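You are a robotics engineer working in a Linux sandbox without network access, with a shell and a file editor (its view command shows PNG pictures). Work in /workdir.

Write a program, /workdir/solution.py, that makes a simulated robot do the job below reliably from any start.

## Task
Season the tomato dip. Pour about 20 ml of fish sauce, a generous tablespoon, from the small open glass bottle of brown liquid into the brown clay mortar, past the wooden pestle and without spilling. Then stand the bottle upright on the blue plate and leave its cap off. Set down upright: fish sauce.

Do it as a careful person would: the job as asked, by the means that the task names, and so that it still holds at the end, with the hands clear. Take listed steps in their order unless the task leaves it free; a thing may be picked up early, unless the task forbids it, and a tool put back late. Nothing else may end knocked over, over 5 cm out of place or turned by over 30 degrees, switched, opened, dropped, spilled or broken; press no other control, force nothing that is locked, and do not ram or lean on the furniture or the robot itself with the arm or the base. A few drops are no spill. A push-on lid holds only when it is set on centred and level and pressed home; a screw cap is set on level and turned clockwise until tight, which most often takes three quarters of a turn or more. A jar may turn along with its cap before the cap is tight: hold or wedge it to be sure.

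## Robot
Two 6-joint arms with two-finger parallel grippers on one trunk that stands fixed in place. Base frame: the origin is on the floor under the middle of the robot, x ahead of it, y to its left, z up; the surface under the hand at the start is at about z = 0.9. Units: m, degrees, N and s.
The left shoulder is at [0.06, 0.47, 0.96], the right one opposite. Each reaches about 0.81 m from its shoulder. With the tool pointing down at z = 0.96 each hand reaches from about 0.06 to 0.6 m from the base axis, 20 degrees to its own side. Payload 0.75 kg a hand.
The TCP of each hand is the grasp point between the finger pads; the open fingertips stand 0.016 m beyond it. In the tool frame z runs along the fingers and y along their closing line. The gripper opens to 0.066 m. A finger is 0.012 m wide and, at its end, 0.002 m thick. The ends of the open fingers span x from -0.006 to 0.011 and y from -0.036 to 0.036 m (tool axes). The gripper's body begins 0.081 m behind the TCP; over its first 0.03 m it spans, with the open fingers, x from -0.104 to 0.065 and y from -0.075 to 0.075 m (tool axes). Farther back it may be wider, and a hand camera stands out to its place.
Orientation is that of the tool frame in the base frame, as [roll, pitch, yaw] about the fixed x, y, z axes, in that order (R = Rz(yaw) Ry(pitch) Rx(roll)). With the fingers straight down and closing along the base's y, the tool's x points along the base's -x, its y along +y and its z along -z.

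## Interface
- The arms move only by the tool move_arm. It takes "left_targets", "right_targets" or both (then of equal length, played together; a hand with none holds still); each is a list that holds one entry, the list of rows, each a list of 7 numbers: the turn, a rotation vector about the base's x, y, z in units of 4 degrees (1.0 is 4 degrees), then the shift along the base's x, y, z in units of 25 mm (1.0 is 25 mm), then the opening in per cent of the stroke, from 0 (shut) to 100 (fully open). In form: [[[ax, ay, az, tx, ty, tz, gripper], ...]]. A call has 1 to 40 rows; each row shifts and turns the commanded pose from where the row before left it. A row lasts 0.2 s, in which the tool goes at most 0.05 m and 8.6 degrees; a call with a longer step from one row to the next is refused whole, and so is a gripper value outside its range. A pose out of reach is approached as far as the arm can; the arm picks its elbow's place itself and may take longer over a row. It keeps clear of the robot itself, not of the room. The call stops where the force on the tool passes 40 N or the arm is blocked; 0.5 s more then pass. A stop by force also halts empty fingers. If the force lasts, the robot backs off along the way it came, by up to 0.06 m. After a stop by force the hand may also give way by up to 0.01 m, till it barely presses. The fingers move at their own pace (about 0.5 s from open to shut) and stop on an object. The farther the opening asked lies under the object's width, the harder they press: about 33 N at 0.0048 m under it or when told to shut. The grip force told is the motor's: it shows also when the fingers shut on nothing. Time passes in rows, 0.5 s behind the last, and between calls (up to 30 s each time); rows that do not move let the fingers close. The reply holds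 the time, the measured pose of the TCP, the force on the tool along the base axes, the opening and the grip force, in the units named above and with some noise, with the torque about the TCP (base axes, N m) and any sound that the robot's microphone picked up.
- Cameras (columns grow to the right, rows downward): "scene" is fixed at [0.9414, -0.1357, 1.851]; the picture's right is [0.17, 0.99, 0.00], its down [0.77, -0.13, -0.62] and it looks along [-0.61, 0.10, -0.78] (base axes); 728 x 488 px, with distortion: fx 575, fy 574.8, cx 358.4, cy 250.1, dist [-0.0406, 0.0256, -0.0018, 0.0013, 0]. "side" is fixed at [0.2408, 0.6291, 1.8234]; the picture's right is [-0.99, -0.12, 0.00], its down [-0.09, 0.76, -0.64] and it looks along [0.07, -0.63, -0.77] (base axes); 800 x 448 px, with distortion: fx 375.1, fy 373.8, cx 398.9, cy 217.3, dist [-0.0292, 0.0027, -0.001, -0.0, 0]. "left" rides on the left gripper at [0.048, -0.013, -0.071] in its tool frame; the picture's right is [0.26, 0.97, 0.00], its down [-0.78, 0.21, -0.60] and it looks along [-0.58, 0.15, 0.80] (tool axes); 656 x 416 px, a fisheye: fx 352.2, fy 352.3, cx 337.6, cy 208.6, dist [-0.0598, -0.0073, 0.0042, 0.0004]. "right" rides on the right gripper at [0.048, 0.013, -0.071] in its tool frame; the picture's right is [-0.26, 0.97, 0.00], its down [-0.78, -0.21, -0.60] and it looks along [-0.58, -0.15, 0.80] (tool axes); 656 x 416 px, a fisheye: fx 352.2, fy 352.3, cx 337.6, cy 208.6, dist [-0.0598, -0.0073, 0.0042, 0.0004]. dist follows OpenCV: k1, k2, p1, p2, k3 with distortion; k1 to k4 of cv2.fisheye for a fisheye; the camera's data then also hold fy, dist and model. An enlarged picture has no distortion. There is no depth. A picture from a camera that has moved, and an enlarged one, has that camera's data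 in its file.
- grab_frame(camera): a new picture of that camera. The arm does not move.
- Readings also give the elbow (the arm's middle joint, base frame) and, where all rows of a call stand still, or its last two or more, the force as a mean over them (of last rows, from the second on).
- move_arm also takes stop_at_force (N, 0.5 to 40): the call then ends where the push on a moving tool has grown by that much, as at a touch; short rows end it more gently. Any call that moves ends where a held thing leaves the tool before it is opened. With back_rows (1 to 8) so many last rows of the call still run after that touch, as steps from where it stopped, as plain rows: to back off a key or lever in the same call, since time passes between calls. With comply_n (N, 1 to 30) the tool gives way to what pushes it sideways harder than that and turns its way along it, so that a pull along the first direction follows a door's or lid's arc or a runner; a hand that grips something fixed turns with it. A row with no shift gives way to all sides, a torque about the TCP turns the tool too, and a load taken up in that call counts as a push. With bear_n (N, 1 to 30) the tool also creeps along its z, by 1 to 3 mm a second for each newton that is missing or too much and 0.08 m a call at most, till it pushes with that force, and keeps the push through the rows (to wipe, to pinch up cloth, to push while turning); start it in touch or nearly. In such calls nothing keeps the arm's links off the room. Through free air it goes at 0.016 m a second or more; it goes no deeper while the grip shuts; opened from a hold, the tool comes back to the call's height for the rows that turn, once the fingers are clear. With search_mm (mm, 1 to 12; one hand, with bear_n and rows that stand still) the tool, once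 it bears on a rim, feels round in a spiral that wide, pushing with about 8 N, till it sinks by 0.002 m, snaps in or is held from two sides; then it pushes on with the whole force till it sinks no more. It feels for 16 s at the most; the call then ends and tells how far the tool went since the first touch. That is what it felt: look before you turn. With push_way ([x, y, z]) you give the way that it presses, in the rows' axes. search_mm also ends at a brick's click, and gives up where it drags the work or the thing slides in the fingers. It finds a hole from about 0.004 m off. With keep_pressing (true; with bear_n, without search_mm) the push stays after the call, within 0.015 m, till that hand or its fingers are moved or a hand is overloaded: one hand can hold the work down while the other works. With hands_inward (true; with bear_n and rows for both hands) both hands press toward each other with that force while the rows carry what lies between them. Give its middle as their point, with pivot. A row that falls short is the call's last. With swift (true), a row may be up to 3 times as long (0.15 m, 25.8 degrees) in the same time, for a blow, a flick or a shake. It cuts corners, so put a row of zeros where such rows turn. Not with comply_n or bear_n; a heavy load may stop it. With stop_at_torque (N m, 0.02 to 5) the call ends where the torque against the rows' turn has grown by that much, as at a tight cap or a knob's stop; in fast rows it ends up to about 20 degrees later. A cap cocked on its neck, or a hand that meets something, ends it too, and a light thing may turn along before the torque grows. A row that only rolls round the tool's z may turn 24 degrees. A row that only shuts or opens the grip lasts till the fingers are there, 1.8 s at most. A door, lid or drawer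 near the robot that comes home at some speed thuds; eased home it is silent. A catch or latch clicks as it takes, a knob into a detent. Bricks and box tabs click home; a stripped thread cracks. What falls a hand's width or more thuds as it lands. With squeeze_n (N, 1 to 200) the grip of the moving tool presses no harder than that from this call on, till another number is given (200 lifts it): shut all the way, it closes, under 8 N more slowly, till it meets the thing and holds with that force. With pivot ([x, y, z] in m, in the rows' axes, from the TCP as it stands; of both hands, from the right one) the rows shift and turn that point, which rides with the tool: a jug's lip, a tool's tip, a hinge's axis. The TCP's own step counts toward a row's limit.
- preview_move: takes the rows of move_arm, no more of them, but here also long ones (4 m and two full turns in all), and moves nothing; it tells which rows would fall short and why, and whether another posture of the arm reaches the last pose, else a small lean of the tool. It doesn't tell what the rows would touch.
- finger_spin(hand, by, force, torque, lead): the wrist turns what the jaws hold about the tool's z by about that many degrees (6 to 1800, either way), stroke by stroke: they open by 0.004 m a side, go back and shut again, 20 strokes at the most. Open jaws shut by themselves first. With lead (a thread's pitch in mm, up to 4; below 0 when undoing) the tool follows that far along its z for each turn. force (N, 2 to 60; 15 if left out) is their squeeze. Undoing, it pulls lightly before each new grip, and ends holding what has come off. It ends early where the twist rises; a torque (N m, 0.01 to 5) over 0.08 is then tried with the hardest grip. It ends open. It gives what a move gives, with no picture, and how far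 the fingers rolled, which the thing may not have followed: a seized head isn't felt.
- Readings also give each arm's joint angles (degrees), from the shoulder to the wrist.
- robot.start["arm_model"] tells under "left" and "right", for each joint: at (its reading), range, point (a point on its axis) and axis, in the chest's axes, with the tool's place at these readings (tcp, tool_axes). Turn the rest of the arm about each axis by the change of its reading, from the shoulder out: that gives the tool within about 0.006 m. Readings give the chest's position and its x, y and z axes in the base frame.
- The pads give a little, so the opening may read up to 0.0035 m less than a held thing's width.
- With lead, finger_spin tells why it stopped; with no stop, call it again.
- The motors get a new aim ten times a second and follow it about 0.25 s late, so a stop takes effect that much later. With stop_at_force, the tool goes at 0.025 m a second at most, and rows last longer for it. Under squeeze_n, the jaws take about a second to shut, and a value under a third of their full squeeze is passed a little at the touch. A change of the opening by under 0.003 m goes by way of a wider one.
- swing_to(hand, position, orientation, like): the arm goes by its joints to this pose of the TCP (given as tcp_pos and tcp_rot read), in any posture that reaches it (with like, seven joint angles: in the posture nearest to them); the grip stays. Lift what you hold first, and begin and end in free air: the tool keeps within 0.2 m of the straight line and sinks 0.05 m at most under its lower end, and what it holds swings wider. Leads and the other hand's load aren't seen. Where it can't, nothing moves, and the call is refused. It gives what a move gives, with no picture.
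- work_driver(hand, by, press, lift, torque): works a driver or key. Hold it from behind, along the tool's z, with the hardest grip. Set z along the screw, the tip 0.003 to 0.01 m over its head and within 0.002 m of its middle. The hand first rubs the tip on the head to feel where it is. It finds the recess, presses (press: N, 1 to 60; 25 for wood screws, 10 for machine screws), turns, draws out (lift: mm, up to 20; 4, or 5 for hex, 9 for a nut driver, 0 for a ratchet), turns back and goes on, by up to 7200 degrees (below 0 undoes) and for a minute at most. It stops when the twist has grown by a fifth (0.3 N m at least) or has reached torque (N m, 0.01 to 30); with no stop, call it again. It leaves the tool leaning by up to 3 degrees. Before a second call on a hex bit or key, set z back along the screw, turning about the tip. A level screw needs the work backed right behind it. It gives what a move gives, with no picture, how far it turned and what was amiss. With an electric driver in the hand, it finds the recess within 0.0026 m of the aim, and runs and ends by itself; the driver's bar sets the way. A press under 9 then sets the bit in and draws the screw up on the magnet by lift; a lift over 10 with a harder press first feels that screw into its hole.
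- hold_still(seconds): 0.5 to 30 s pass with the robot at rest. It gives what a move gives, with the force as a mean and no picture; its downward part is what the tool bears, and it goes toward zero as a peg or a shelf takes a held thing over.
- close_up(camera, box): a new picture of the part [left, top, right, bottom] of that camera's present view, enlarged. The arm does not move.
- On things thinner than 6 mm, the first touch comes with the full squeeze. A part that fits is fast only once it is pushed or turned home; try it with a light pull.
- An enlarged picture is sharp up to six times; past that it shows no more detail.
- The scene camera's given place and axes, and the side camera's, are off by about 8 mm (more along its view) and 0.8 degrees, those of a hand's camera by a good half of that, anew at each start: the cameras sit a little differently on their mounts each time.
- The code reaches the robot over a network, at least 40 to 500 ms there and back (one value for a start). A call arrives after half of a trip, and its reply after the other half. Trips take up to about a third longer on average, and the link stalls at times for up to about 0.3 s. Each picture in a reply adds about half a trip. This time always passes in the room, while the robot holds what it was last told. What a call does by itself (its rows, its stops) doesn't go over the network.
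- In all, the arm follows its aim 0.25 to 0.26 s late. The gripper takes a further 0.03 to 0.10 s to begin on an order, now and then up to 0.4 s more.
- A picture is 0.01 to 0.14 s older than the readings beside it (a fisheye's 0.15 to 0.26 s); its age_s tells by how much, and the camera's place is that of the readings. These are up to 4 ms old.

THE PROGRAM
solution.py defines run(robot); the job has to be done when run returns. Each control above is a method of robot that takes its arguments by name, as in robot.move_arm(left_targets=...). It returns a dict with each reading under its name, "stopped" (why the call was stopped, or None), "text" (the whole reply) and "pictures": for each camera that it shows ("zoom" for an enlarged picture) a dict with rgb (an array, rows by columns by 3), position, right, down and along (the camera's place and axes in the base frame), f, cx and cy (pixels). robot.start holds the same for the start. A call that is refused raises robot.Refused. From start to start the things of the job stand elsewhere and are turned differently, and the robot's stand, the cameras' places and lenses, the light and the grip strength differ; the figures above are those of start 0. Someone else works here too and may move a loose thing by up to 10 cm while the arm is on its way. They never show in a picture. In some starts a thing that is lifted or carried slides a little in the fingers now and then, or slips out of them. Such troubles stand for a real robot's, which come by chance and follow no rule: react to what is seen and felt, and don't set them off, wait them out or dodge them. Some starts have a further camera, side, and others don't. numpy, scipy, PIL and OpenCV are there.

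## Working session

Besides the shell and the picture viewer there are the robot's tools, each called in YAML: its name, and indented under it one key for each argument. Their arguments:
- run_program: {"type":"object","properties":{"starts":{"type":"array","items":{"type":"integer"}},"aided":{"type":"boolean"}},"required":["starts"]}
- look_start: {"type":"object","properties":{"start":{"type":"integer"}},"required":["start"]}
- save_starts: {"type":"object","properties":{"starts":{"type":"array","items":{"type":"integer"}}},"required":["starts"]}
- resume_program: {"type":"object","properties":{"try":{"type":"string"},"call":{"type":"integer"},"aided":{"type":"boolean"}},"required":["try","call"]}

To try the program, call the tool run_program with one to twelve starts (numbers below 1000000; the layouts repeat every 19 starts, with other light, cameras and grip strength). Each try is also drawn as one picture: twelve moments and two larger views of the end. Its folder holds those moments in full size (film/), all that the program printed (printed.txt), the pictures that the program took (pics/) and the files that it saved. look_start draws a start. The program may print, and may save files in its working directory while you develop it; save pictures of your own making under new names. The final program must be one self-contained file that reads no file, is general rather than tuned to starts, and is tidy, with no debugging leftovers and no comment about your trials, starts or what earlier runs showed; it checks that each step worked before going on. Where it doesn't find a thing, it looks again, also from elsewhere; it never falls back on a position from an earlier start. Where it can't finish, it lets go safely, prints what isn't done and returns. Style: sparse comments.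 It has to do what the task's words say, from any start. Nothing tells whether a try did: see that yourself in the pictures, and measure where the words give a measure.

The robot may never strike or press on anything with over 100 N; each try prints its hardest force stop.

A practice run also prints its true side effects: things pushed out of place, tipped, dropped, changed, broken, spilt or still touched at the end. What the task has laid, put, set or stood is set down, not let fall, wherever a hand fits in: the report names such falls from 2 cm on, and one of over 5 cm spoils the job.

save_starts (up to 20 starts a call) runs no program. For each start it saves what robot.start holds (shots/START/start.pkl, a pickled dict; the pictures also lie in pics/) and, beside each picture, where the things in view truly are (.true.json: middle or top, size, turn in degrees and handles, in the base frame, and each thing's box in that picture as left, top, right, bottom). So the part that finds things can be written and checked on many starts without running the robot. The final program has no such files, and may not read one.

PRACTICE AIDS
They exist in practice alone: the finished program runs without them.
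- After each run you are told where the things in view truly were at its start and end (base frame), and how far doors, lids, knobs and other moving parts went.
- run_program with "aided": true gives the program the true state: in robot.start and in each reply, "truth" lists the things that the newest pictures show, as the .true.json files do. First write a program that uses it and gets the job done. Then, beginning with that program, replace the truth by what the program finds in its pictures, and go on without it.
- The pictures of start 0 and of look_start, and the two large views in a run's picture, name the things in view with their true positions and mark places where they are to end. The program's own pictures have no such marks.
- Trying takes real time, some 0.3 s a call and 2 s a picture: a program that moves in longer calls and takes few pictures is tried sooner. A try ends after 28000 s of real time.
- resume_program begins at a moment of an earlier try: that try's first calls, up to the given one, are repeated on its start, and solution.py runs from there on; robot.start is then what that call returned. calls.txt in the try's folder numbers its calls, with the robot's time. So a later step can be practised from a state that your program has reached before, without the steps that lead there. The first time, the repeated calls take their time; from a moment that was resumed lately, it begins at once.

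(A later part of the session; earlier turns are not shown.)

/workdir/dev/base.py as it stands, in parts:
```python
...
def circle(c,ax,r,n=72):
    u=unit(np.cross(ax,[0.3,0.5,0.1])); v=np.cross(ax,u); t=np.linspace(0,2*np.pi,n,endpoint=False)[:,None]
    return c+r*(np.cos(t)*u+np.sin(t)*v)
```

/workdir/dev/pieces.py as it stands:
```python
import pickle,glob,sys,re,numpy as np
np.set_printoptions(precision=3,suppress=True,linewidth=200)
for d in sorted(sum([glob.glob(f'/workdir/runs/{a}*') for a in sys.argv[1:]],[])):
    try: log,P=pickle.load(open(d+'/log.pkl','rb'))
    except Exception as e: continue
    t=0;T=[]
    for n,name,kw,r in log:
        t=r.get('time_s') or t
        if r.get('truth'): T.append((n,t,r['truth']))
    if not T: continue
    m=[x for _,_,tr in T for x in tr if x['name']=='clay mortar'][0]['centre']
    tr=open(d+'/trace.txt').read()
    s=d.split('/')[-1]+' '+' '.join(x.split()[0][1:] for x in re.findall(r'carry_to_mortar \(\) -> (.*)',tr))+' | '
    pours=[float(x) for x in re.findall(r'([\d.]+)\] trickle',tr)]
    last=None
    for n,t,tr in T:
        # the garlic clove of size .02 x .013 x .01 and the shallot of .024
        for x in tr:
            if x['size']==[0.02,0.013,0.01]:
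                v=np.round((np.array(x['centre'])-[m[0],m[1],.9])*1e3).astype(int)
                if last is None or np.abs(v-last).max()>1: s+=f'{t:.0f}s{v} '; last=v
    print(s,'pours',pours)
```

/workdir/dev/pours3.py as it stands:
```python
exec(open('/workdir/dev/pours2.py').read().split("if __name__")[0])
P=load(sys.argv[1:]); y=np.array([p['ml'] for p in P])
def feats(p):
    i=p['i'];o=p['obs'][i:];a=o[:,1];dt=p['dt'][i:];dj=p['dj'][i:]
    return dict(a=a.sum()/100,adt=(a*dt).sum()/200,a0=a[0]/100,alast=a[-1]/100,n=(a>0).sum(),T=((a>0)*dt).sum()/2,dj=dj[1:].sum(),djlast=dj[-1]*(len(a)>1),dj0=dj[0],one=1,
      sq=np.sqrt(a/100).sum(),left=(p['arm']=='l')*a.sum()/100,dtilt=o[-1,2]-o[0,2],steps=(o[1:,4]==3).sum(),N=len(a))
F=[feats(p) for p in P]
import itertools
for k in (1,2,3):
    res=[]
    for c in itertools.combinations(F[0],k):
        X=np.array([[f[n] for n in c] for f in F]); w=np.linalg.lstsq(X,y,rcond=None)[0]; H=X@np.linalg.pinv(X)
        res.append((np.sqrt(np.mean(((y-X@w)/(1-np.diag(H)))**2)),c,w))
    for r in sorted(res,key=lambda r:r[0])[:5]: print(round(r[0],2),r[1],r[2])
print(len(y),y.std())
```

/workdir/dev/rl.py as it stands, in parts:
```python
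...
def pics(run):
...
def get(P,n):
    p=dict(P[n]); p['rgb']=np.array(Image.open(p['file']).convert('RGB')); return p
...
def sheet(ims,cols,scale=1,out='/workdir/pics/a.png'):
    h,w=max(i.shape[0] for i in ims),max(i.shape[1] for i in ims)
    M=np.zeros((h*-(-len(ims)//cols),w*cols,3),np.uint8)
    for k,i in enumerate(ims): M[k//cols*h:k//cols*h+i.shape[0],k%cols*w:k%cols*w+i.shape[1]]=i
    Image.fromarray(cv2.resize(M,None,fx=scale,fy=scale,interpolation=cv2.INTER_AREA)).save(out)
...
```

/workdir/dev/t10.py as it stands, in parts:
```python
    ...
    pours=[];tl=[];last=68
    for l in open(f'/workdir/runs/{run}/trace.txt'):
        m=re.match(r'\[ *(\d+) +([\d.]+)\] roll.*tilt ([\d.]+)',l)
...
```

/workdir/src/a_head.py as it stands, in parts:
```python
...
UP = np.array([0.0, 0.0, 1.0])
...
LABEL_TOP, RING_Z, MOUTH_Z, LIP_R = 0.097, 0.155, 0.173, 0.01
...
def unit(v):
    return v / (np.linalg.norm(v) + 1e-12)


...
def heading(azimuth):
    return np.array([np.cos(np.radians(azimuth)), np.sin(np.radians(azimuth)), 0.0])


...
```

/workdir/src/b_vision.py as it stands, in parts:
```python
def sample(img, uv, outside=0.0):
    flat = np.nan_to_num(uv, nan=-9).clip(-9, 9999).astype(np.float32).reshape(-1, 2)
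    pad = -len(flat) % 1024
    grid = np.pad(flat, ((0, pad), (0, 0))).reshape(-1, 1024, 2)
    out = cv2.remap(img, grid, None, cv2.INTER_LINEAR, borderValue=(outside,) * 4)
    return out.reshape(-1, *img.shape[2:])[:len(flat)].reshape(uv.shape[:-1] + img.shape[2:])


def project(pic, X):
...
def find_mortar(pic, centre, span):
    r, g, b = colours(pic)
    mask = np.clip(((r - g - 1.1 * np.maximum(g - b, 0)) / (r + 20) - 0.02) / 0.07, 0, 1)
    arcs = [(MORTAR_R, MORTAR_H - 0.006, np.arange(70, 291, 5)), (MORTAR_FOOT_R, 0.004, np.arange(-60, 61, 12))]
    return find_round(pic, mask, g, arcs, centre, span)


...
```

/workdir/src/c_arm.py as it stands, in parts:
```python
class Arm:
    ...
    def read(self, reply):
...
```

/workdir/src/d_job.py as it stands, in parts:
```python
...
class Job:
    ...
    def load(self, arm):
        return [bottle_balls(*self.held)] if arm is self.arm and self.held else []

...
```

View /workdir/pics/a.png

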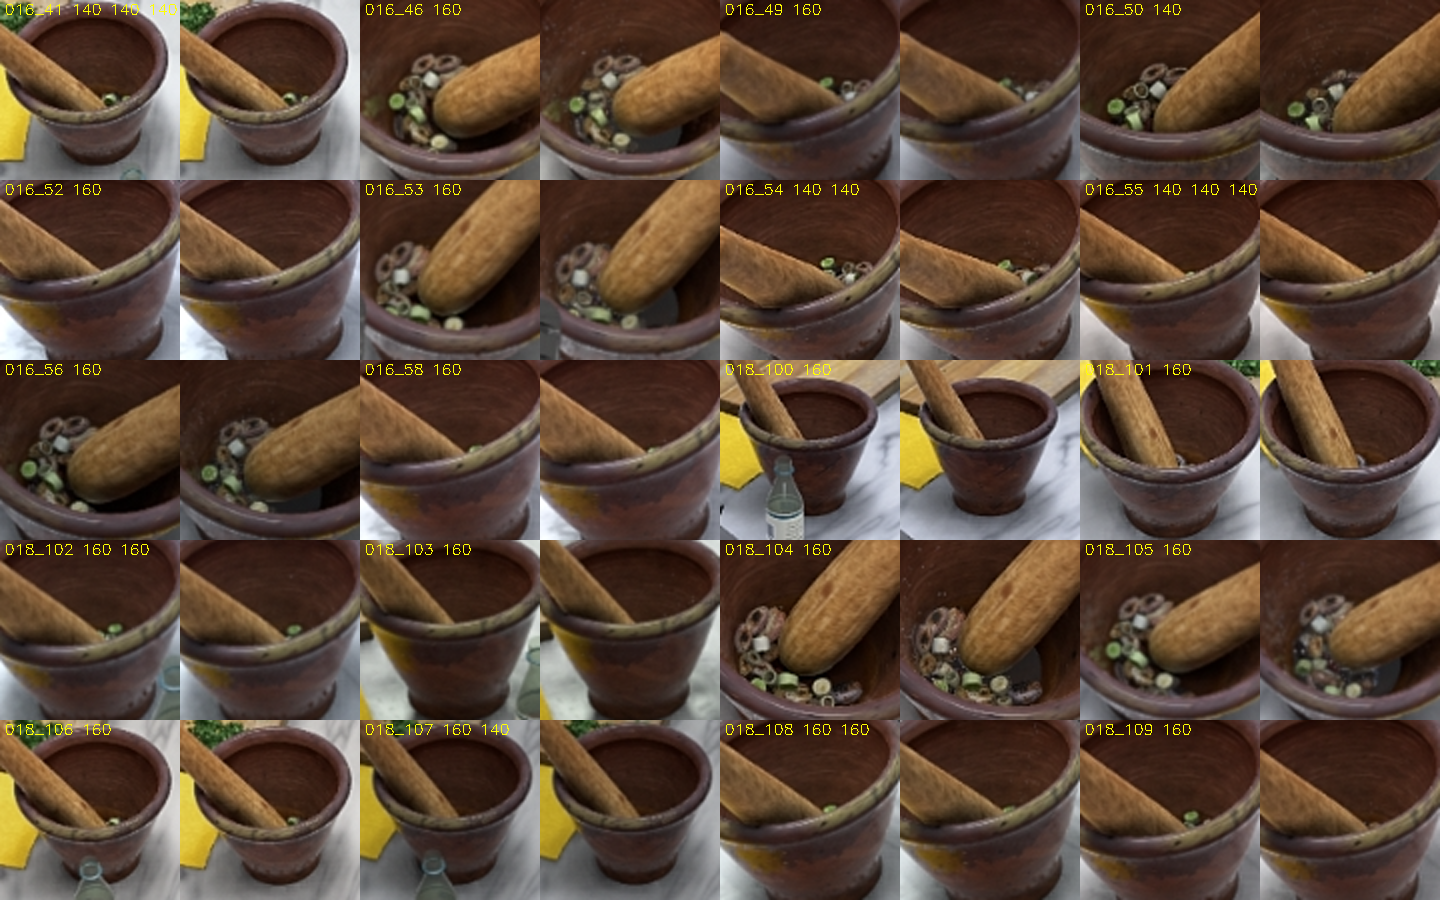

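```bash
cd /workdir && sed -i "s/x\['size'\]==/x.get('size')==/" dev/pieces.py && python3 dev/pieces.py 01[0-7]_ | cut -c1-260; python3 - <<'E'
import glob,json,numpy as np
seen={}
for f in glob.glob('/workdir/shots/*/**/*.true.json',recursive=True):
    J=json.load(open(f)); L=J if isinstance(J,list) else J.get('things',J)
    m=[x for x in L if x['name']=='clay mortar']
    if not m: continue
    m=np.array(m[0]['centre'])
    for x in L:
        d=np.array(x['centre'])-m
        if np.hypot(*d[:2])<.1 and 'size' in x and max(x['size'])<.06:
            seen.setdefault((x['name'],tuple(x['size'])),[]).append(d+[0,0,.081])
for k,v in sorted(seen.items(),key=lambda kv:np.degrees(np.arctan2(kv[1][0][1],kv[1][0][0]))%360):
    v=np.array(v); d=v.mean(0); print(k,len(v),'bearing %.0f r %.0f z %.0f'%(np.degrees(np.arctan2(d[1],d[0]))%360,np.hypot(*d[:2])*1e3,d[2]*1e3),np.ptp(v,axis=0).max().round(3))
E
```

```text
010_start39 160 | 0s[-46   1  44] 138s[-46   3  44]  pours []
010_start42 160 | 0s[-46   1  44] 99s[-43  -2  45] 105s[-43  -8  42] 120s[-41  -6  39]  pours []
010_start44 160 160 | 7s[-46   1  44] 163s[-46   3  44] 244s[-41  -1  45]  pours []
010_start47 160 | 114s[-29  -2  40]  pours []
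010_start48 160 160 | 30s[-46   1  44] 216s[-45   1  42]  pours []
010_start51 160 |  pours []
011_start57 140 | 26s[-46   1  44]  pours [96.0, 152.1]
011_start62 160 | 0s[-46   1  44] 96s[-27  -1  36]  pours [90.2]
011_start63 160 | 6s[-46   1  44] 62s[-46   3  44] 75s[-42  -2  40] 80s[-40  -5  39] 80s[-40  -5  37] 86s[-40  -3  37]  pours [69.3, 108.7]
011_start65 160 | 27s[-46   1  44] 77s[-32   1  47] 77s[-30   2  47] 84s[-29  -1  43]  pours [84.2]
011_start69 140 | 13s[-46   1  44]  pours [70.5, 99.7, 133.4, 167.0]
011_start74 160 |  pours [88.8]
013_start27 160 | 109s[-46   1  44] 134s[-43   0  45] 145s[-41   0  44]  pours [145.4]
013_start8 160 | 9s[-46   1  44] 309s[-45   1  42]  pours [202.7, 247.8, 300.6]
014_start27 160 160 160 160 | 112s[-46   1  44]  pours [151.0, 255.0, 356.5, 468.4]
014_start63 160 160 160 160 | 6s[-46   1  44] 120s[-45   3  45] 121s[-46   1  44] 398s[-45   2  42]  pours [123.7, 217.1, 311.2, 408.4]
015_start40 160 |  pours [142.4, 183.4, 234.1]
015_start41 140 140 |  pours [98.3, 154.1, 306.9]
015_start43 160 | 21s[-46   1  44]  pours [113.0, 165.6, 214.5]
015_start45 160 | 7s[-46   1  44] 79s[-23  -5  46] 120s[-22  -6  44]  pours [89.6, 129.7]
015_start46 160 | 6s[-46   1  44]  pours [73.9, 113.7]
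015_start48 160 | 28s[-46   1  44] 91s[-46   3  44] 99s[-45   1  42] 127s[-43   2  41]  pours [91.0, 137.7, 173.2]
015_start49 160 | 0s[-46   1  44]  pours [108.0, 154.1, 205.8]
015_start8 160 | 10s[-46   1  44] 110s[-46   3  44]  pours [117.2, 175.6]
016_start41 140 140 140 |  pours [204.0, 257.7, 499.1, 540.4, 576.7, 628.2, 673.0]
016_start46 160 | 6s[-46   1  44] 82s[-46   3  44]  pours [88.3, 125.8]
016_start49 160 | 0s[-46   1  44]  pours [102.1, 157.3]
016_start50 140 | 0s[-46   1  44] 119s[-45   3  43]  pours [80.2, 118.6, 151.8, 185.5]
016_start52 160 | 0s[-46   1  44] 219s[-45   1  42]  pours [81.7, 119.7, 156.8, 192.9, 225.6, 262.2]
016_start53 160 | 0s[-46   1  44] 74s[-46   3  44]  pours [73.8, 106.3, 141.5]
016_start54 140 140 | 0s[-46   1  44] 144s[-36  -4  44]  pours [134.8, 171.7, 234.6, 278.8, 407.0, 442.3, 483.1, 524.2]
016_start55 140 140 140 |  pours [109.3, 144.8, 504.4, 555.1]
016_start56 160 | 0s[-46   1  44] 86s[-43  -1  46] 192s[-42   0  44]  pours [89.2, 127.2, 165.8, 207.2, 242.5, 284.6, 320.1, 355.4, 396.7]
016_start58 160 | 0s[-46   1  44] 100s[-46   3  44] 199s[-44   2  43]  pours [114.3, 158.5, 208.8, 258.5]
017_start63 160 160 160 | 6s[-46   1  44] 97s[-28  -2  44] 123s[-29  -2  42] 259s[-28  -4  40] 264s[-27  -6  44] 388s[-29  -8  47] 397s[-29 -10  48]  pours []
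('roasted shallot piece', (0.033, 0.019, 0.012)) 28 bearing 125 r 39 z 44 0.0
('roasted shallot piece', (0.027, 0.017, 0.01)) 32 bearing 137 r 48 z 51 0.0
('spring onion slice', (0.014, 0.013, 0.011)) 72 bearing 158 r 37 z 48 0.0
('roasted garlic clove', (0.021, 0.013, 0.01)) 12 bearing 158 r 41 z 37 0.0
('roasted garlic clove', (0.017, 0.011, 0.008)) 24 bearing 159 r 28 z 39 0.0
('roasted shallot piece', (0.024, 0.015, 0.009)) 64 bearing 159 r 50 z 53 0.0
('spring onion slice', (0.012, 0.011, 0.005)) 48 bearing 177 r 42 z 50 0.0
('roasted garlic clove', (0.02, 0.013, 0.01)) 68 bearing 179 r 46 z 44 0.0
('roasted shallot piece', (0.022, 0.017, 0.009)) 60 bearing 185 r 35 z 37 0.0
('spring onion slice', (0.012, 0.012, 0.008)) 64 bearing 203 r 33 z 45 0.0
('roasted chilli', (0.026, 0.011, 0.008)) 56 bearing 204 r 43 z 39 0.0
('spring onion slice', (0.013, 0.013, 0.009)) 80 bearing 205 r 47 z 46 0.0
('roasted chilli', (0.024, 0.009, 0.007)) 28 bearing 208 r 21 z 32 0.0
('spring onion slice', (0.014, 0.015, 0.01)) 68 bearing 226 r 28 z 51 0.0
('roasted shallot piece', (0.029, 0.011, 0.007)) 32 bearing 229 r 45 z 39 0.0
('roasted shallot piece', (0.031, 0.022, 0.012)) 52 bearing 239 r 29 z 37 0.0
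('roasted shallot piece', (0.018, 0.006, 0.004)) 12 bearing 260 r 39 z 33 0.0
('roasted shallot piece', (0.019, 0.013, 0.006)) 24 bearing 280 r 34 z 31 0.0
('spring onion slice', (0.01, 0.011, 0.005)) 12 bearing 288 r 35 z 37 0.0
('spring onion slice', (0.014, 0.013, 0.009)) 36 bearing 290 r 23 z 38 0.0
('roasted shallot piece', (0.027, 0.022, 0.011)) 24 bearing 315 r 37 z 35 0.0
```

```bash
cd /workdir && python3 - <<'E'
exec(open('/workdir/dev/rl.py').read().split("if __name__")[0])
P=pics('018_start105')
for n in sorted(P): print(n,P[n]['camera'],P[n]['call'][:4],end='; ')
ims=[]
for n in (1,54,96,118):
    if n not in P: n=max(k for k in P if P[k]['camera']=='scene' and P[k]['call']=='grab_frame')
    p=get(P,n); u=project(p,np.array([.47,-.05,.94])).astype(int)
    ims.append(cv2.resize(p['rgb'][u[1]-45:u[1]+45,u[0]-45:u[0]+45],None,fx=4.4,fy=4.4,interpolation=cv2.INTER_CUBIC))
for n in (49,77,83,86): ims.append(cv2.resize(get(P,n)['rgb'],(396,396)))
sheet(ims,4)
E
```

```text
1 scene grab; 2 scene grab; 3 side grab; 4 scene grab; 5 scene grab; 6 scene clos; 8 scene grab; 9 scene clos; 15 left clos; 16 scene clos; 17 side clos; 18 scene grab; 21 left clos; 26 left clos; 31 left clos; 35 left clos; 36 scene clos; 37 side clos; 40 left clos; 41 scene grab; 45 scene grab; 47 left clos; 49 right grab; 50 right clos; 51 scene grab; 53 left clos; 54 scene grab; 58 left clos; 59 left clos; 61 left clos; 62 left clos; 64 left clos; 65 left clos; 67 left clos; 68 left clos; 70 left clos; 71 left clos; 73 left clos; 74 left clos; 76 left clos; 77 left clos; 79 left clos; 80 left clos; 82 left clos; 83 left clos; 85 left clos; 86 left clos; 88 left clos; 89 left clos; 93 left clos; 94 right grab; 95 right clos; 96 scene grab; 100 left clos; 101 scene grab; 118 scene grab; 119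 scene grab; 120 scene clos; 
```

View /workdir/pics/a.png

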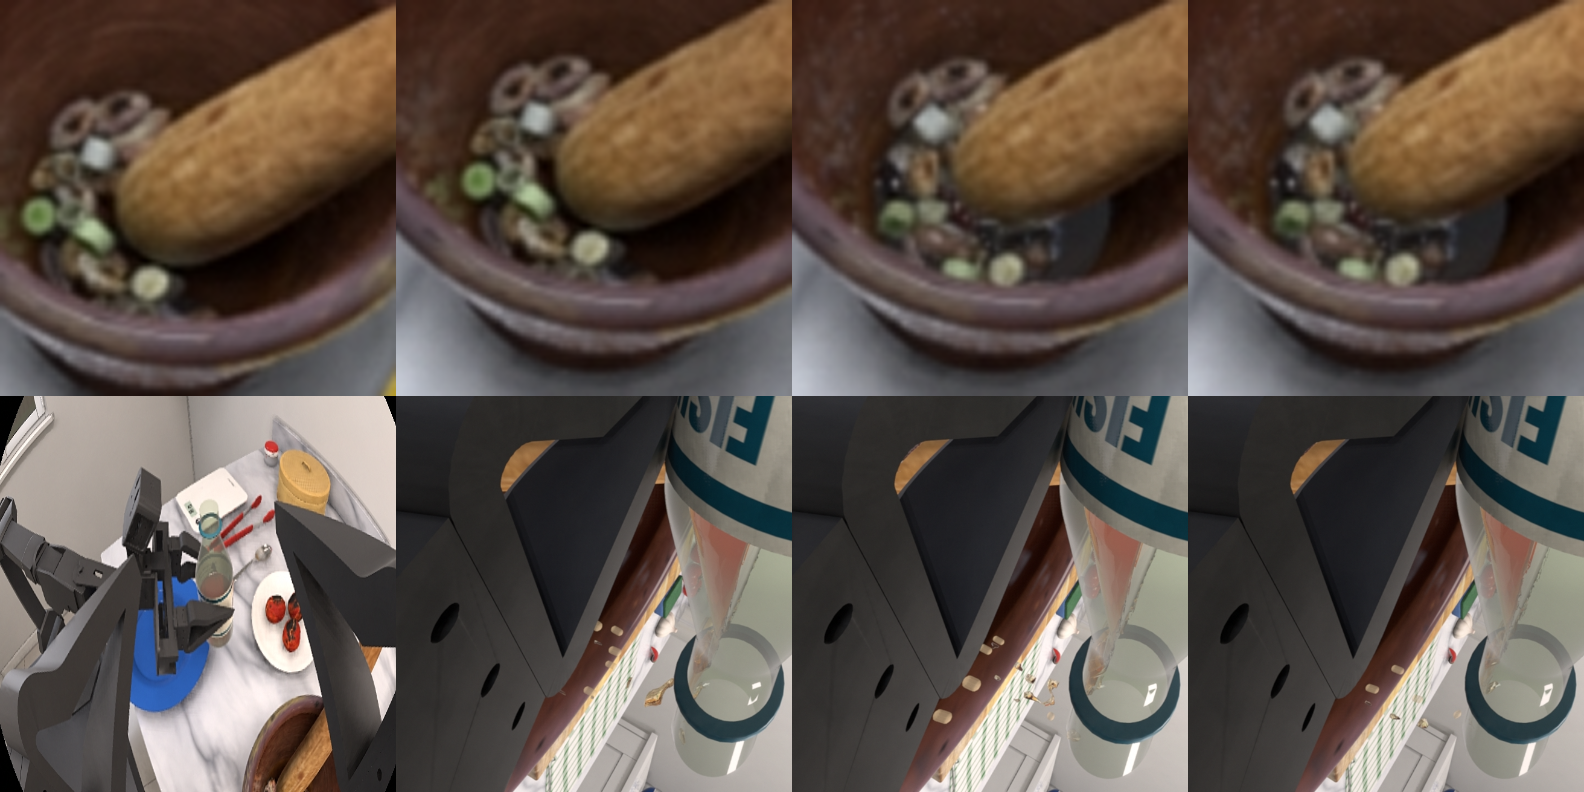

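```bash
cd /workdir && cat dev/pours2.py; grep -h locate_pestle runs/01[568]*/trace.txt | awk '{print $NF}' | sort -n | uniq -c | tr '\n' ';'; grep -h carry_to runs/01[568]*/trace.txt | sed 's/.*-> //' | sort | uniq -c
```

```text
import sys,pickle,glob,re,numpy as np
from scipy.optimize import least_squares
np.set_printoptions(precision=3,suppress=True,linewidth=170)
def load(pats):
    P=[]
    for pat in pats:
      for d in sorted(glob.glob(f'/workdir/runs/{pat}_*'),key=lambda d:int(d.split('start')[-1])):
        L=pickle.load(open(d+'/log.pkl','rb'))[0]; R={n:r for n,name,kw,r in L}
        obs=[];poured=0;k=0;done=None; sc=1.105 if pat<'015' else 1
        for l in open(d+'/trace.txt'):
            m=re.match(r'\[ *(\d+) +([\d.]+)\] (\w+) .*?-> (.*)',l)
            if not m: continue
            n,t,name,w=int(m[1]),float(m[2]),m[3],m[4].split()
            if name=='choose_arm': arm=w[0]
            if name=='roll': j=R[n][arm+'_joint angles'][6]; rows=int(w[-1])
            if name=='stream': obs.append((t,float(w[0])*(50 if pat>'015' else 1),float(w[2]),j,rows))
            if name=='trickle': done=(np.array(obs),t);obs=[]
            if name=='measure_dose':
                if done: P.append(dict(run=d.split('/')[-1],arm=arm[0],k=k,obs=done[0],end=done[1],ml=sc*(float(w[-1])-poured))); k+=1
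                poured=float(w[-1]);done=None
    for p in P:
        o=p['obs']; p['i']=i=np.argmax(o[:,1]>0) if (o[:,1]>0).any() else len(o)-1
        p['dt']=np.diff(o[:,0],prepend=o[0,0]-2); p['dj']=np.abs(np.diff(o[:,3],prepend=o[0,3]))
    return P
if __name__=='__main__':
    P=load(sys.argv[1:])
    st=np.concatenate([p['dj'][1:][p['obs'][1:,4]==3] for p in P]); print(np.histogram(st,np.arange(-.05,1.5,.1))[0])
    for p in P:
        i=p['i'];o=p['obs']
        print(p['run'][9:],p['arm'],p['k'],f"ml {p['ml']:5.1f} dt {p['dt'][i:].mean():.1f} |",' '.join(f'{"+%.1f:"%d if d>.05 else ""}{a:.0f}' for a,d in zip(o[i:,1],p['dj'][i:])))
      3 10;     10 15;     15 20;      9 25;      2 (140 10 1 0.0700 20.0000) 
      2 (140 10 1 0.0700 30.0000) 
      3 (140 20 1 0.0700 10.0000) 
      5 (140 20 1 0.0700 20.0000) 
      4 (160 10 1 0.0700 -30.0000) 
      4 (160 10 1 0.0700 20.0000) 
      2 (160 10 1 0.0700 30.0000) 
      6 (160 20 1 0.0700 -40.0000) 
      3 (160 20 1 0.0700 10.0000) 
      6 (160 20 1 0.0700 20.0000) 
```

```bash
cd /workdir && sed -i "s/float(w\[0\])\*(50 if pat>'015' else 1)/float(w[0])*(62.5 if pat>='018' else 50 if pat>'015' else 1)/" dev/pours2.py && python3 dev/pours2.py 015 016 018 | awk '$3==0 || NR==1' ; python3 dev/pours3.py 015 016 018
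```

```text
[60 50 48 27 43 61 61 63 45 36 26 12  8  8  6]
8 l 0 ml   9.6 dt 2.8 | +0.4:9 +0.8:105 120 71
40 r 0 ml  11.0 dt 2.3 | +0.4:89 +0.7:133 71 74
41 r 0 ml   5.0 dt 2.6 | +0.5:57 +1.3:328
43 r 0 ml   7.0 dt 2.8 | +0.9:33 +0.1:65 0 138
45 l 0 ml  11.0 dt 1.9 | +0.9:144 39 +0.4:131 +0.1:69 0 +0.6:154
46 l 0 ml  13.2 dt 1.4 | +0.7:16 +0.4:51 +0.3:78 +0.9:185 281
48 l 0 ml  14.6 dt 1.8 | +0.5:78 +0.3:63 +1.0:185 164
49 r 0 ml   8.8 dt 2.6 | +0.5:132 103 186
41 r 0 ml   5.4 dt 2.2 | +0.5:203 79 85 121 0
46 l 0 ml  14.0 dt 1.3 | +0.3:76 21 +0.7:54 +0.5:92 57 +0.4:171 61 27 62
49 r 0 ml   8.4 dt 2.7 | +0.5:8 +0.7:70 +0.2:125 0 +0.1:374
50 r 0 ml   7.4 dt 1.2 | +0.5:29 +0.4:95 117 124 163 213
52 r 0 ml   3.0 dt 1.8 | +0.5:21 +0.8:0 +0.1:0 +0.8:70 +0.9:145
53 r 0 ml   9.2 dt 1.2 | +0.4:170 80 0 +1.2:205 400
54 r 0 ml  10.8 dt 1.7 | +0.6:136 77 0 +0.1:176 +0.3:167 133
55 r 0 ml  16.2 dt 2.2 | +1.7:136 143 0 +0.6:0 +0.1:0 138 75 +2.0:137
56 r 0 ml   6.4 dt 1.7 | +1.6:44 +0.8:257 239
58 r 0 ml   9.8 dt 2.6 | +0.8:213 +0.1:107 0 +0.3:180 41 +0.1:0
100 r 0 ml  15.2 dt 1.6 | +0.5:213 +0.3:62 +0.6:212 97 0 +0.9:176
101 l 0 ml  19.9 dt 1.5 | +0.8:151 149 +0.1:141 39 0 +0.8:89 +0.9:200
102 l 0 ml   9.1 dt 1.2 | +0.7:113 52 0 +0.6:227 226 84 58 0
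103 l 0 ml  17.5 dt 1.4 | +0.8:117 110 0 +0.5:0 0 +0.7:115 +0.1:149 159 121
104 r 0 ml   9.5 dt 1.6 | +0.5:97 145 34 +0.8:102 104 136 135
105 l 0 ml  25.2 dt 2.1 | +0.5:90 +0.4:201 57 +0.8:191 162 87
106 r 0 ml  14.2 dt 1.6 | +0.7:181 +0.3:109 149 0 +0.3:0 +0.9:123 +0.7:134 206
107 r 0 ml  11.8 dt 3.0 | +0.1:112 0 +0.3:0 +1.4:207
108 r 0 ml   8.1 dt 1.4 | +0.4:92 +0.8:179 253 112 66 0
109 r 0 ml  18.1 dt 2.6 | +0.9:211 227 +0.1:124 33 +0.1:0 +0.1:35 0
3.02 ('sq',) [2.071]
3.1 ('a',) [1.714]
3.12 ('adt',) [1.785]
3.18 ('T',) [2.379]
3.32 ('n',) [2.208]
2.44 ('adt', 'left') [1.541 1.005]
2.79 ('T', 'left') [2.072 0.84 ]
2.82 ('a', 'left') [1.507 0.753]
2.84 ('adt', 'n') [1.047 1.012]
2.85 ('a', 'T') [0.944 1.153]
2.38 ('adt', 'left', 'dtilt') [1.371 0.884 1.548]
2.38 ('adt', 'dj', 'left') [1.386 1.229 0.896]
2.4 ('adt', 'left', 'steps') [1.401 0.875 0.696]
2.4 ('adt', 'one', 'left') [ 1.748 -0.986  1.016]
2.43 ('adt', 'a0', 'left') [ 1.72  -0.59   0.962]
97 5.118396712650041
```

```bash
cd /workdir && cat > dev/pours4.py <<'E'
exec(open('/workdir/dev/pours2.py').read().split("if __name__")[0])
P=load(sys.argv[1:]); y=np.array([p['ml'] for p in P])
def feats(p):
    i=p['i'];o=p['obs'][i:];a=o[:,1];dt=p['dt'][i:];dj=p['dj'][i:]; L=p['arm']=='l'
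    dn=np.r_[dt[1:],np.median(p['dt'])]
    ex=o[:,2]-o[0,2]
    return dict(adt=(a*dt).sum()/100,sqdt=(np.sqrt(a/100)*dt).sum(),T=dt.sum()*(a.max()>0),capdt=(np.minimum(a,200)*dt).sum()/100,ladt=L*(a*dt).sum()/100,lT=L*dt.sum(),
       ex=(ex*dn).sum(),one=1,a=a.sum()/100,dtilt=ex[-1],N=len(a),dj0=dj[0],dj0T=dj[0]*dt.sum(),djlast=dj[-1]*dt[-1])
F=[feats(p) for p in P]
import itertools
for k in (1,2,3,4):
    res=[]
    for c in itertools.combinations(F[0],k):
        X=np.array([[f[n] for n in c] for f in F]); w=np.linalg.lstsq(X,y,rcond=None)[0]; H=X@np.linalg.pinv(X)
        e=X@w; big=y>6
        res.append((np.sqrt(np.mean(((y-e)/(1-np.diag(H)))**2)),c,w,np.percentile((y/np.maximum(e,1e-3))[e>5],[0,10,50,90,100]),np.sort(y-e)[-3:]))
    for r in sorted(res,key=lambda r:r[0])[:5]: print(round(r[0],2),*r[1:])
E
python3 dev/pours4.py 015 016 018
```

```text
2.95 ('capdt',) [0.971] [-0.119  0.419  0.928  1.56   1.901] [7.613 8.731 9.05 ]
2.95 ('sqdt',) [1.096] [0.34  0.493 0.932 1.638 2.027] [7.629 9.14  9.768]
3.1 ('a',) [1.714] [0.333 0.502 0.917 1.708 2.163] [ 6.735  7.313 11.711]
3.12 ('adt',) [0.892] [-0.111  0.538  0.941  1.738  1.938] [ 8.411  9.633 10.339]
3.58 ('N',) [1.776] [-0.056  0.338  0.935  1.616  2.365] [ 7.469  7.496 14.544]
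2.42 ('capdt', 'lT') [0.851 0.546] [0.353 0.594 1.046 1.38  1.623] [4.379 5.052 5.838]
2.43 ('capdt', 'ladt') [0.845 0.529] [0.367 0.572 1.    1.388 1.679] [4.428 5.143 5.866]
2.49 ('sqdt', 'ladt') [0.956 0.508] [0.401 0.601 1.016 1.357 1.626] [5.165 5.255 6.603]
2.51 ('adt', 'lT') [0.776 0.596] [0.35  0.619 0.962 1.433 1.634] [5.385 5.448 6.186]
2.55 ('adt', 'ladt') [0.771 0.568] [0.379 0.602 0.956 1.44  1.724] [5.458 5.534 6.21 ]
2.31 ('capdt', 'ladt', 'ex') [0.731 0.464 0.388] [0.422 0.636 1.031 1.275 1.748] [4.62  5.695 6.397]
2.34 ('capdt', 'ladt', 'dtilt') [0.743 0.467 1.674] [0.414 0.628 0.966 1.25  1.521] [3.788 5.781 6.339]
2.35 ('capdt', 'lT', 'ex') [0.751 0.47  0.347] [0.381 0.62  1.001 1.266 1.618] [4.589 5.504 6.301]
2.36 ('capdt', 'lT', 'dtilt') [0.757 0.477 1.572] [0.347 0.618 0.985 1.24  1.452] [4.861 5.633 6.277]
2.37 ('capdt', 'lT', 'one') [ 0.973  0.548 -1.073] [0.367 0.601 1.036 1.311 1.648] [4.247 4.247 6.341]
2.28 ('capdt', 'lT', 'one', 'dtilt') [ 0.884  0.476 -1.16   1.661] [0.378 0.617 0.991 1.219 1.528] [4.115 4.796 6.846]
2.28 ('capdt', 'ladt', 'one', 'dtilt') [ 0.858  0.458 -1.041  1.768] [0.419 0.627 0.987 1.234 1.627] [4.161 5.009 6.845]
2.29 ('capdt', 'ladt', 'ex', 'one') [ 0.827  0.464  0.365 -0.769] [0.42  0.645 1.052 1.254 1.854] [4.975 5.066 6.72 ]
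2.3 ('capdt', 'ladt', 'ex', 'a') [0.539 0.442 0.364 0.38 ] [0.446 0.649 0.938 1.323 1.699] [4.442 5.814 6.312]
2.31 ('capdt', 'lT', 'ex', 'one') [ 0.866  0.479  0.315 -0.919] [0.407 0.61  1.009 1.274 1.716] [4.505 4.773 6.688]
```

```bash
cd /workdir && cat dev/t15.py; python3 - <<'E'
exec(open('/workdir/dev/rl.py').read().split("if __name__")[0])
import re
ims=[]
for run in ('018_start109','018_start107','018_start101','018_start103'):
    P=pics(run); tr=open(f'/workdir/runs/{run}/trace.txt').read()
    ns=[int(m[1]) for m in re.finditer(r'\[ *(\d+) +[\d.]+\] stream \(\) -> ([\d.]+)',tr) if float(m[2])>0]
    allns=[int(m[1]) for m in re.finditer(r'\[ *(\d+) +[\d.]+\] stream \(\) -> ([\d.]+)',tr)]
    i=allns.index(ns[0])
    for n in allns[i:i+4]:
        for k in (n-1,n):
            im=cv2.resize(get(P,k)['rgb'],(200,200),interpolation=cv2.INTER_AREA); cv2.putText(im,f'{run[-3:]}:{k}',(4,16),0,.5,(255,0,255),1); ims.append(im)
sheet(ims,8)
E
```

```text
exec(open('/workdir/dev/rl.py').read().split("if __name__")[0])
ims=[]
for a in sys.argv[2:]:
  run,ns=a.split(':'); P=pics(run)
  for n in map(int,ns.split(',')):
    for k in (n-1,n):
      im=get(P,k)['rgb'].copy(); cv2.putText(im,f'{run[9:]}:{k}',(4,30),0,1.1,(255,0,255),2); ims.append(im)
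sheet(ims,4,float(sys.argv[1]))
```

View /workdir/pics/a.png

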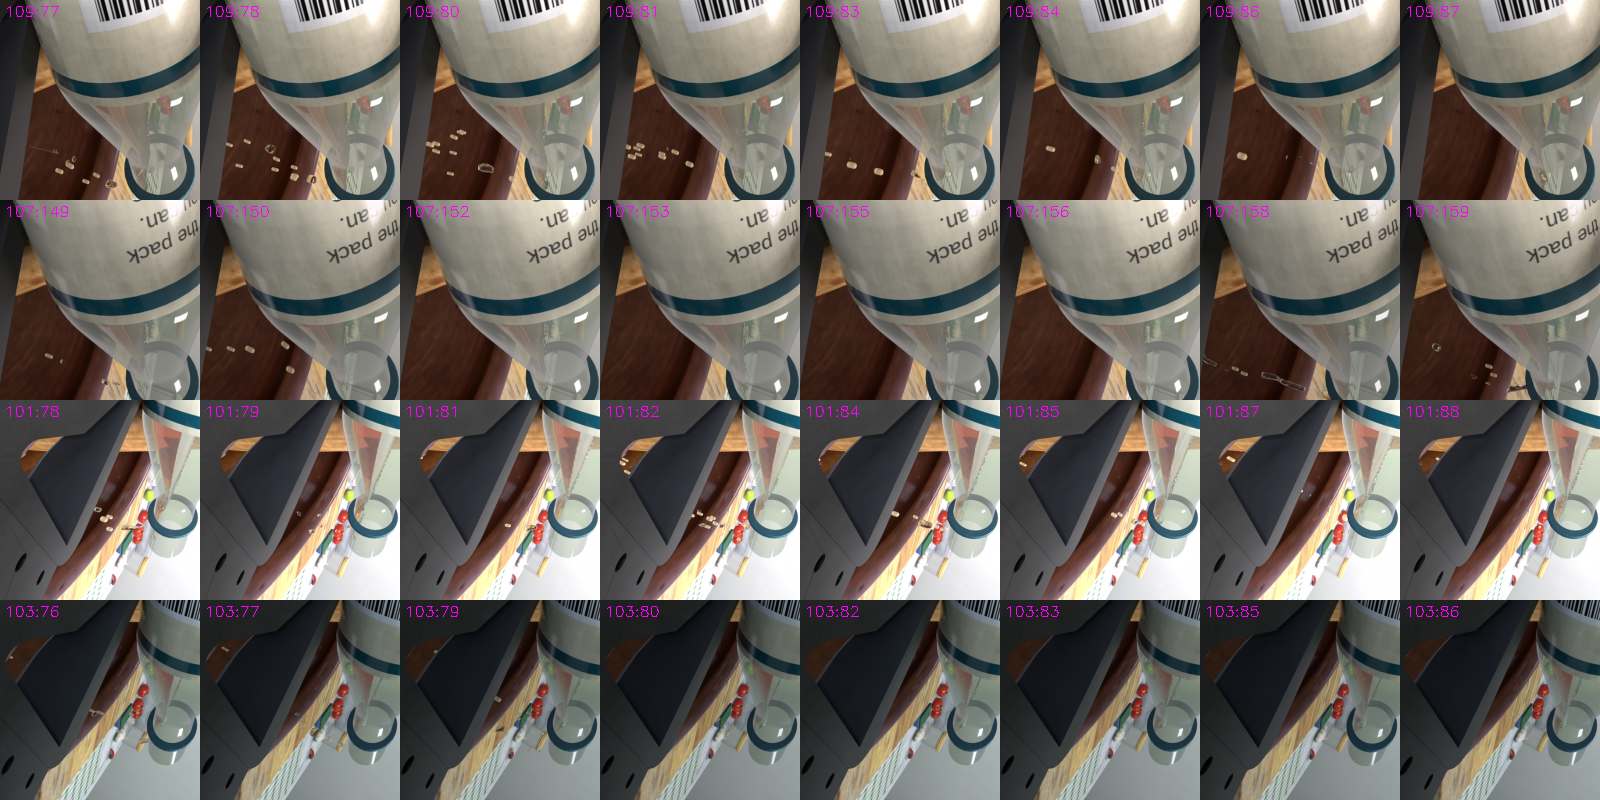

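```bash
cd /workdir && python3 - <<'E'
exec(open('/workdir/dev/rl.py').read().split("if __name__")[0])
import re
ims=[]
for run,m in (('018_start104',(.47,-.25)),('018_start105',(.47,-.05)),('018_start101',(.47,-.05)),('018_start106',(.47,-.25))):
  P=pics(run); m=np.array([*m,.9])
  for cam in ('scene','side'):
    ns=[n for n in P if P[n]['camera']==cam and P[n]['call']=='grab_frame']
    if not ns: continue
    p=get(P,ns[0]); mm=find_mortar(p,m,(.06,.06,0))[0]; u0=project(p,mm+[0.03,0.01,.15]).astype(int); h=int(p['f']*.17/np.linalg.norm(mm+.15*UP-p['position'])); k=200/h
    im=cv2.resize(p['rgb'][u0[1]-h:u0[1]+h,u0[0]-h:u0[0]+h],(400,400),interpolation=cv2.INTER_CUBIC)
    for az,c in ((12,(255,0,0)),(24.6,(0,255,255))):
        w=heading(az)*np.sin(np.radians(28))+UP*np.cos(np.radians(28))
        for t in np.linspace(-.125,.15,12):
            u=(project(p,mm+[.059,.027,.158]+t*w)-u0+h+.5)*k; cv2.circle(im,tuple(int(x) for x in u),2,c,-1)
    for a in range(0,360,15):
        u=(project(p,mm+.09*heading(a)+.16*UP)-u0+h+.5)*k; cv2.circle(im,tuple(int(x) for x in u),1,(0,255,0),-1)
    ims.append(im)
sheet(ims,4)
E
```

```text
(no output)
```

View /workdir/pics/a.png

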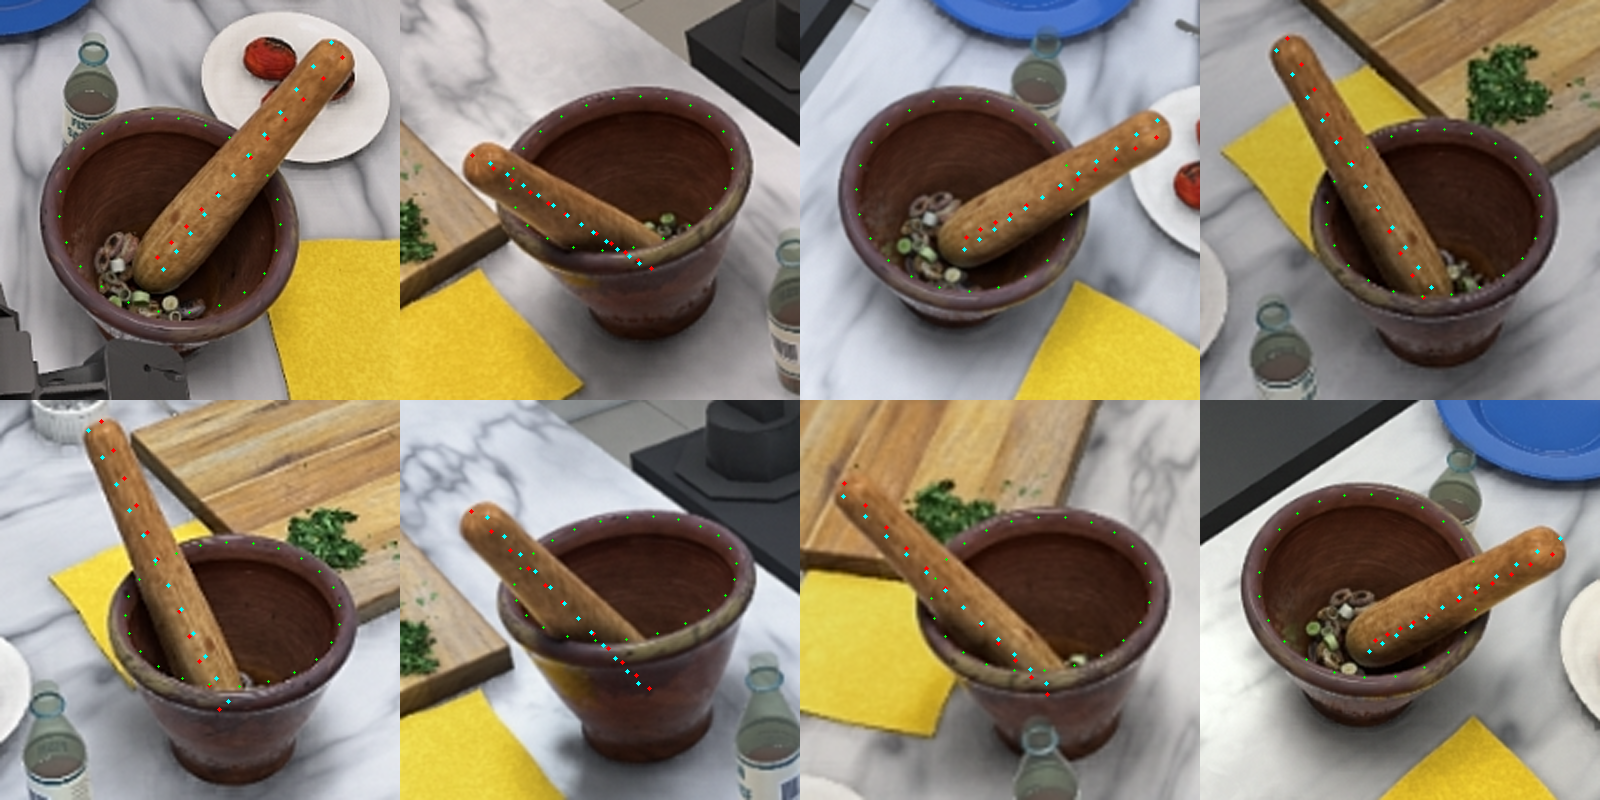

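```bash
cd /workdir && cat > dev/fall.py <<'E'
exec(open('/workdir/dev/rl.py').read().split("if __name__")[0])
import re
acc={}
for d in sorted(sum([glob.glob(f'/workdir/runs/{a}_*') for a in sys.argv[1:]],[])):
    run=d.split('/')[-1]; P=pics(run); tr=open(d+'/trace.txt').read()
    for m in re.finditer(r'\[ *(\d+) +[\d.]+\] stream \(\) -> ([\d.]+)',tr):
        n=int(m[1])
        if float(m[2])<.8: continue
        a,b=get(P,n-1),get(P,n)
        # the pose of the bottle: the last fit of the same camera, carried with the camera
        k=max(k for k in P if k<n and P[k]['camera']==b['camera'] and 'fit' in P[k]); 
        def frame(p,k):
            return p['position']
        log=pickle.load(open(d+'/log.pkl','rb'))[0] if acc.get('run')!=run else acc['log']; acc['run'],acc['log']=run,log
        def tool(n):
            r=[r for j,nm,kw,r in log if j<n and b['camera']+'_tcp_pos' in r][-1]
            return np.array(r[b['camera']+'_tcp_pos']),Rot.from_euler('xyz',r[b['camera']+'_tcp_rot'],degrees=True).as_matrix()
        (p0,R0),(p1,R1)=tool(k),tool(n)
        foot,ax=P[k]['fit'][:2]; foot=p1+R1@R0.T@(foot-p0); ax=R1@R0.T@ax
        lip=foot+MOUTH_Z*ax-LIP_R*UP; fw=unit(ax*[1,1,0])
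        A,Bb=(cv2.GaussianBlur(x['rgb'].astype(np.float32),(0,0),1.5) for x in (a,b)); g=np.median((A/(Bb+1)).reshape(-1,3),0); Bb=Bb*g
        near=np.ones((5,5),np.uint8)
        ch=np.maximum.reduce([A-cv2.dilate(Bb,near),cv2.erode(Bb,near)-A,Bb-cv2.dilate(A,near),cv2.erode(A,near)-Bb]).max(2)>12
        F,D=np.meshgrid(np.arange(-.04,.0401,.00025),np.arange(-.02,.1,.00025))
        im=sample(ch.astype(np.float32),project(b,lip+F[...,None]*fw-D[...,None]*UP))
        acc.setdefault(b['camera'],[]).append(im)
ims=[]
for c in ('left','right'):
    M=np.mean(acc[c],0); print(c,len(acc[c]))
    for dd in (.01,.02,.03,.04,.05,.06,.07,.08):
        w=M[abs(D[:,0]-dd)<.005].sum(0); cw=np.cumsum(w)/(w.sum()+1e-9); print(dd,round(w.sum()),[round(F[0,np.searchsorted(cw,q).clip(0,320)]*1e3,1) for q in (.02,.16,.5,.84,.98)])
    im=cv2.applyColorMap((np.sqrt(M/M.max())*255).astype(np.uint8),cv2.COLORMAP_INFERNO)[...,::-1].copy(); im[80,:]=255; im[:,160]=255; ims.append(im)
sheet(ims,2)
E
python3 dev/fall.py 016 018
```

```text
left 40
0.01 664 [np.float64(-20.2), np.float64(-6.0), np.float64(5.3), np.float64(17.8), np.float64(36.8)]
0.02 556 [np.float64(-11.7), np.float64(-3.7), np.float64(9.5), np.float64(27.0), np.float64(38.8)]
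0.03 547 [np.float64(-9.5), np.float64(-3.2), np.float64(9.8), np.float64(23.8), np.float64(36.5)]
0.04 468 [np.float64(-8.7), np.float64(-1.2), np.float64(11.5), np.float64(28.5), np.float64(38.3)]
0.05 114 [np.float64(-4.7), np.float64(0.5), np.float64(17.3), np.float64(30.3), np.float64(39.5)]
0.06 6 [np.float64(36.5), np.float64(37.3), np.float64(38.8), np.float64(39.8), np.float64(40.0)]
0.07 0 [np.float64(-37.2), np.float64(-37.0), np.float64(-36.8), np.float64(-36.8), np.float64(-36.5)]
0.08 5 [np.float64(-25.5), np.float64(-24.7), np.float64(-23.0), np.float64(-21.0), np.float64(-20.0)]
right 137
0.01 374 [np.float64(-17.2), np.float64(-5.0), np.float64(3.0), np.float64(10.0), np.float64(17.5)]
0.02 472 [np.float64(-21.7), np.float64(-9.2), np.float64(0.8), np.float64(12.3), np.float64(23.3)]
0.03 538 [np.float64(-20.0), np.float64(-9.2), np.float64(3.3), np.float64(14.8), np.float64(25.8)]
0.04 537 [np.float64(-20.7), np.float64(-9.7), np.float64(3.0), np.float64(17.3), np.float64(30.5)]
0.05 610 [np.float64(-29.5), np.float64(-11.5), np.float64(3.8), np.float64(19.0), np.float64(30.8)]
0.06 674 [np.float64(-22.5), np.float64(-8.2), np.float64(6.0), np.float64(19.8), np.float64(35.8)]
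0.07 416 [np.float64(-11.2), np.float64(-3.7), np.float64(9.0), np.float64(23.8), np.float64(35.8)]
0.08 160 [np.float64(2.5), np.float64(11.5), np.float64(22.3), np.float64(34.0), np.float64(39.3)]
```

View /workdir/pics/a.png

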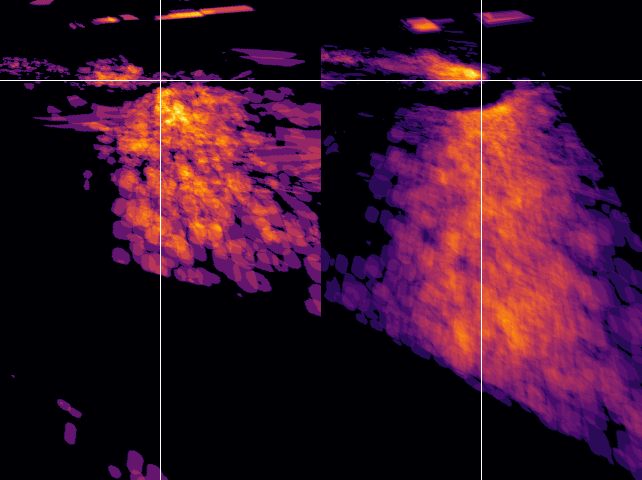

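```bash
cd /workdir && tail -4 runs/018_start105/calls.txt | cut -c1-150; cat > solution.py <<'E'
def run(robot):
    seen={}
    for p,o in (([0.42,-0.09,1.17],[180,0,180]),([0.47,-0.15,1.17],[180,0,230])):
        robot.swing_to(hand='right',position=p,orientation=o)
        r=robot.grab_frame(camera='right')
        r2=robot.close_up(camera='right',box=[180,100,500,400])
        for t in r['truth']+r2['truth']:
            if 'size' in t and max(t['size'])<.06: seen[t['name'],tuple(t['size'])]=[round((a-b)*1e3) for a,b in zip(t['centre'],(.47,-.05,.9))]
    for k in sorted(seen): print(k,seen[k])
E
```

```text
117 150.8 s swing_to
118 151.1 s grab_frame
119 151.5 s grab_frame
120 151.9 s close_up
```

resume_program:
  try: "018_start105"
  call: 137
  aided: true

```text
refused: call: 1 to 120 in that try
```

resume_program:
  try: "018_start105"
  call: 120
  aided: true

```text
start 105: the program crashed; ended at 152 s after 1 calls; force stops 0; side effects: chilli was pushed out of place; shallot was pushed out of place; garlic was pushed out of place; chilli was pushed out of place; shallot was pushed out of place; garlic was pushed out of place; picture: runs/019_start105/film.png
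truly, at the start (base frame, m): fish sauce bottle middle [0.468, 0.118, 0.986], turned -58.0 degrees; clay mortar middle [0.47, -0.05, 0.981], turned -90.0 degrees; dinner plate middle [0.363, 0.332, 0.912], turned -9.0 degrees; kitchen scale tare button middle [0.584, 0.51, 0.919], slid to -0.0 (shut 0.0, open 0.002)
truly, at the end (base frame, m): fish sauce bottle middle [0.358, 0.327, 0.993], turned -18.0 degrees; clay mortar middle [0.47, -0.05, 0.981], turned -90.0 degrees; dinner plate middle [0.363, 0.332, 0.912], turned -9.0 degrees; kitchen scale tare button middle [0.584, 0.51, 0.919], slid to -0.0 (shut 0.0, open 0.002); tongs middle [0.686, 0.435, 0.915], turned 2.0 degrees
truly, parts that move: kitchen scale tare button slides from 0 (shut) to 2 (open) mm: -0 at the start, -0 to -0 on the way, -0 at the end
Traceback (most recent call last):
  File "solution.py", line 4, in run
    robot.swing_to(hand='right',position=p,orientation=o)
    ~~~~~~~~~~~~~~^^^^^^^^^^^^^^^^^^^^^^^^^^^^^^^^^^^^^^^
Refused: it found no way there; nothing moved
```

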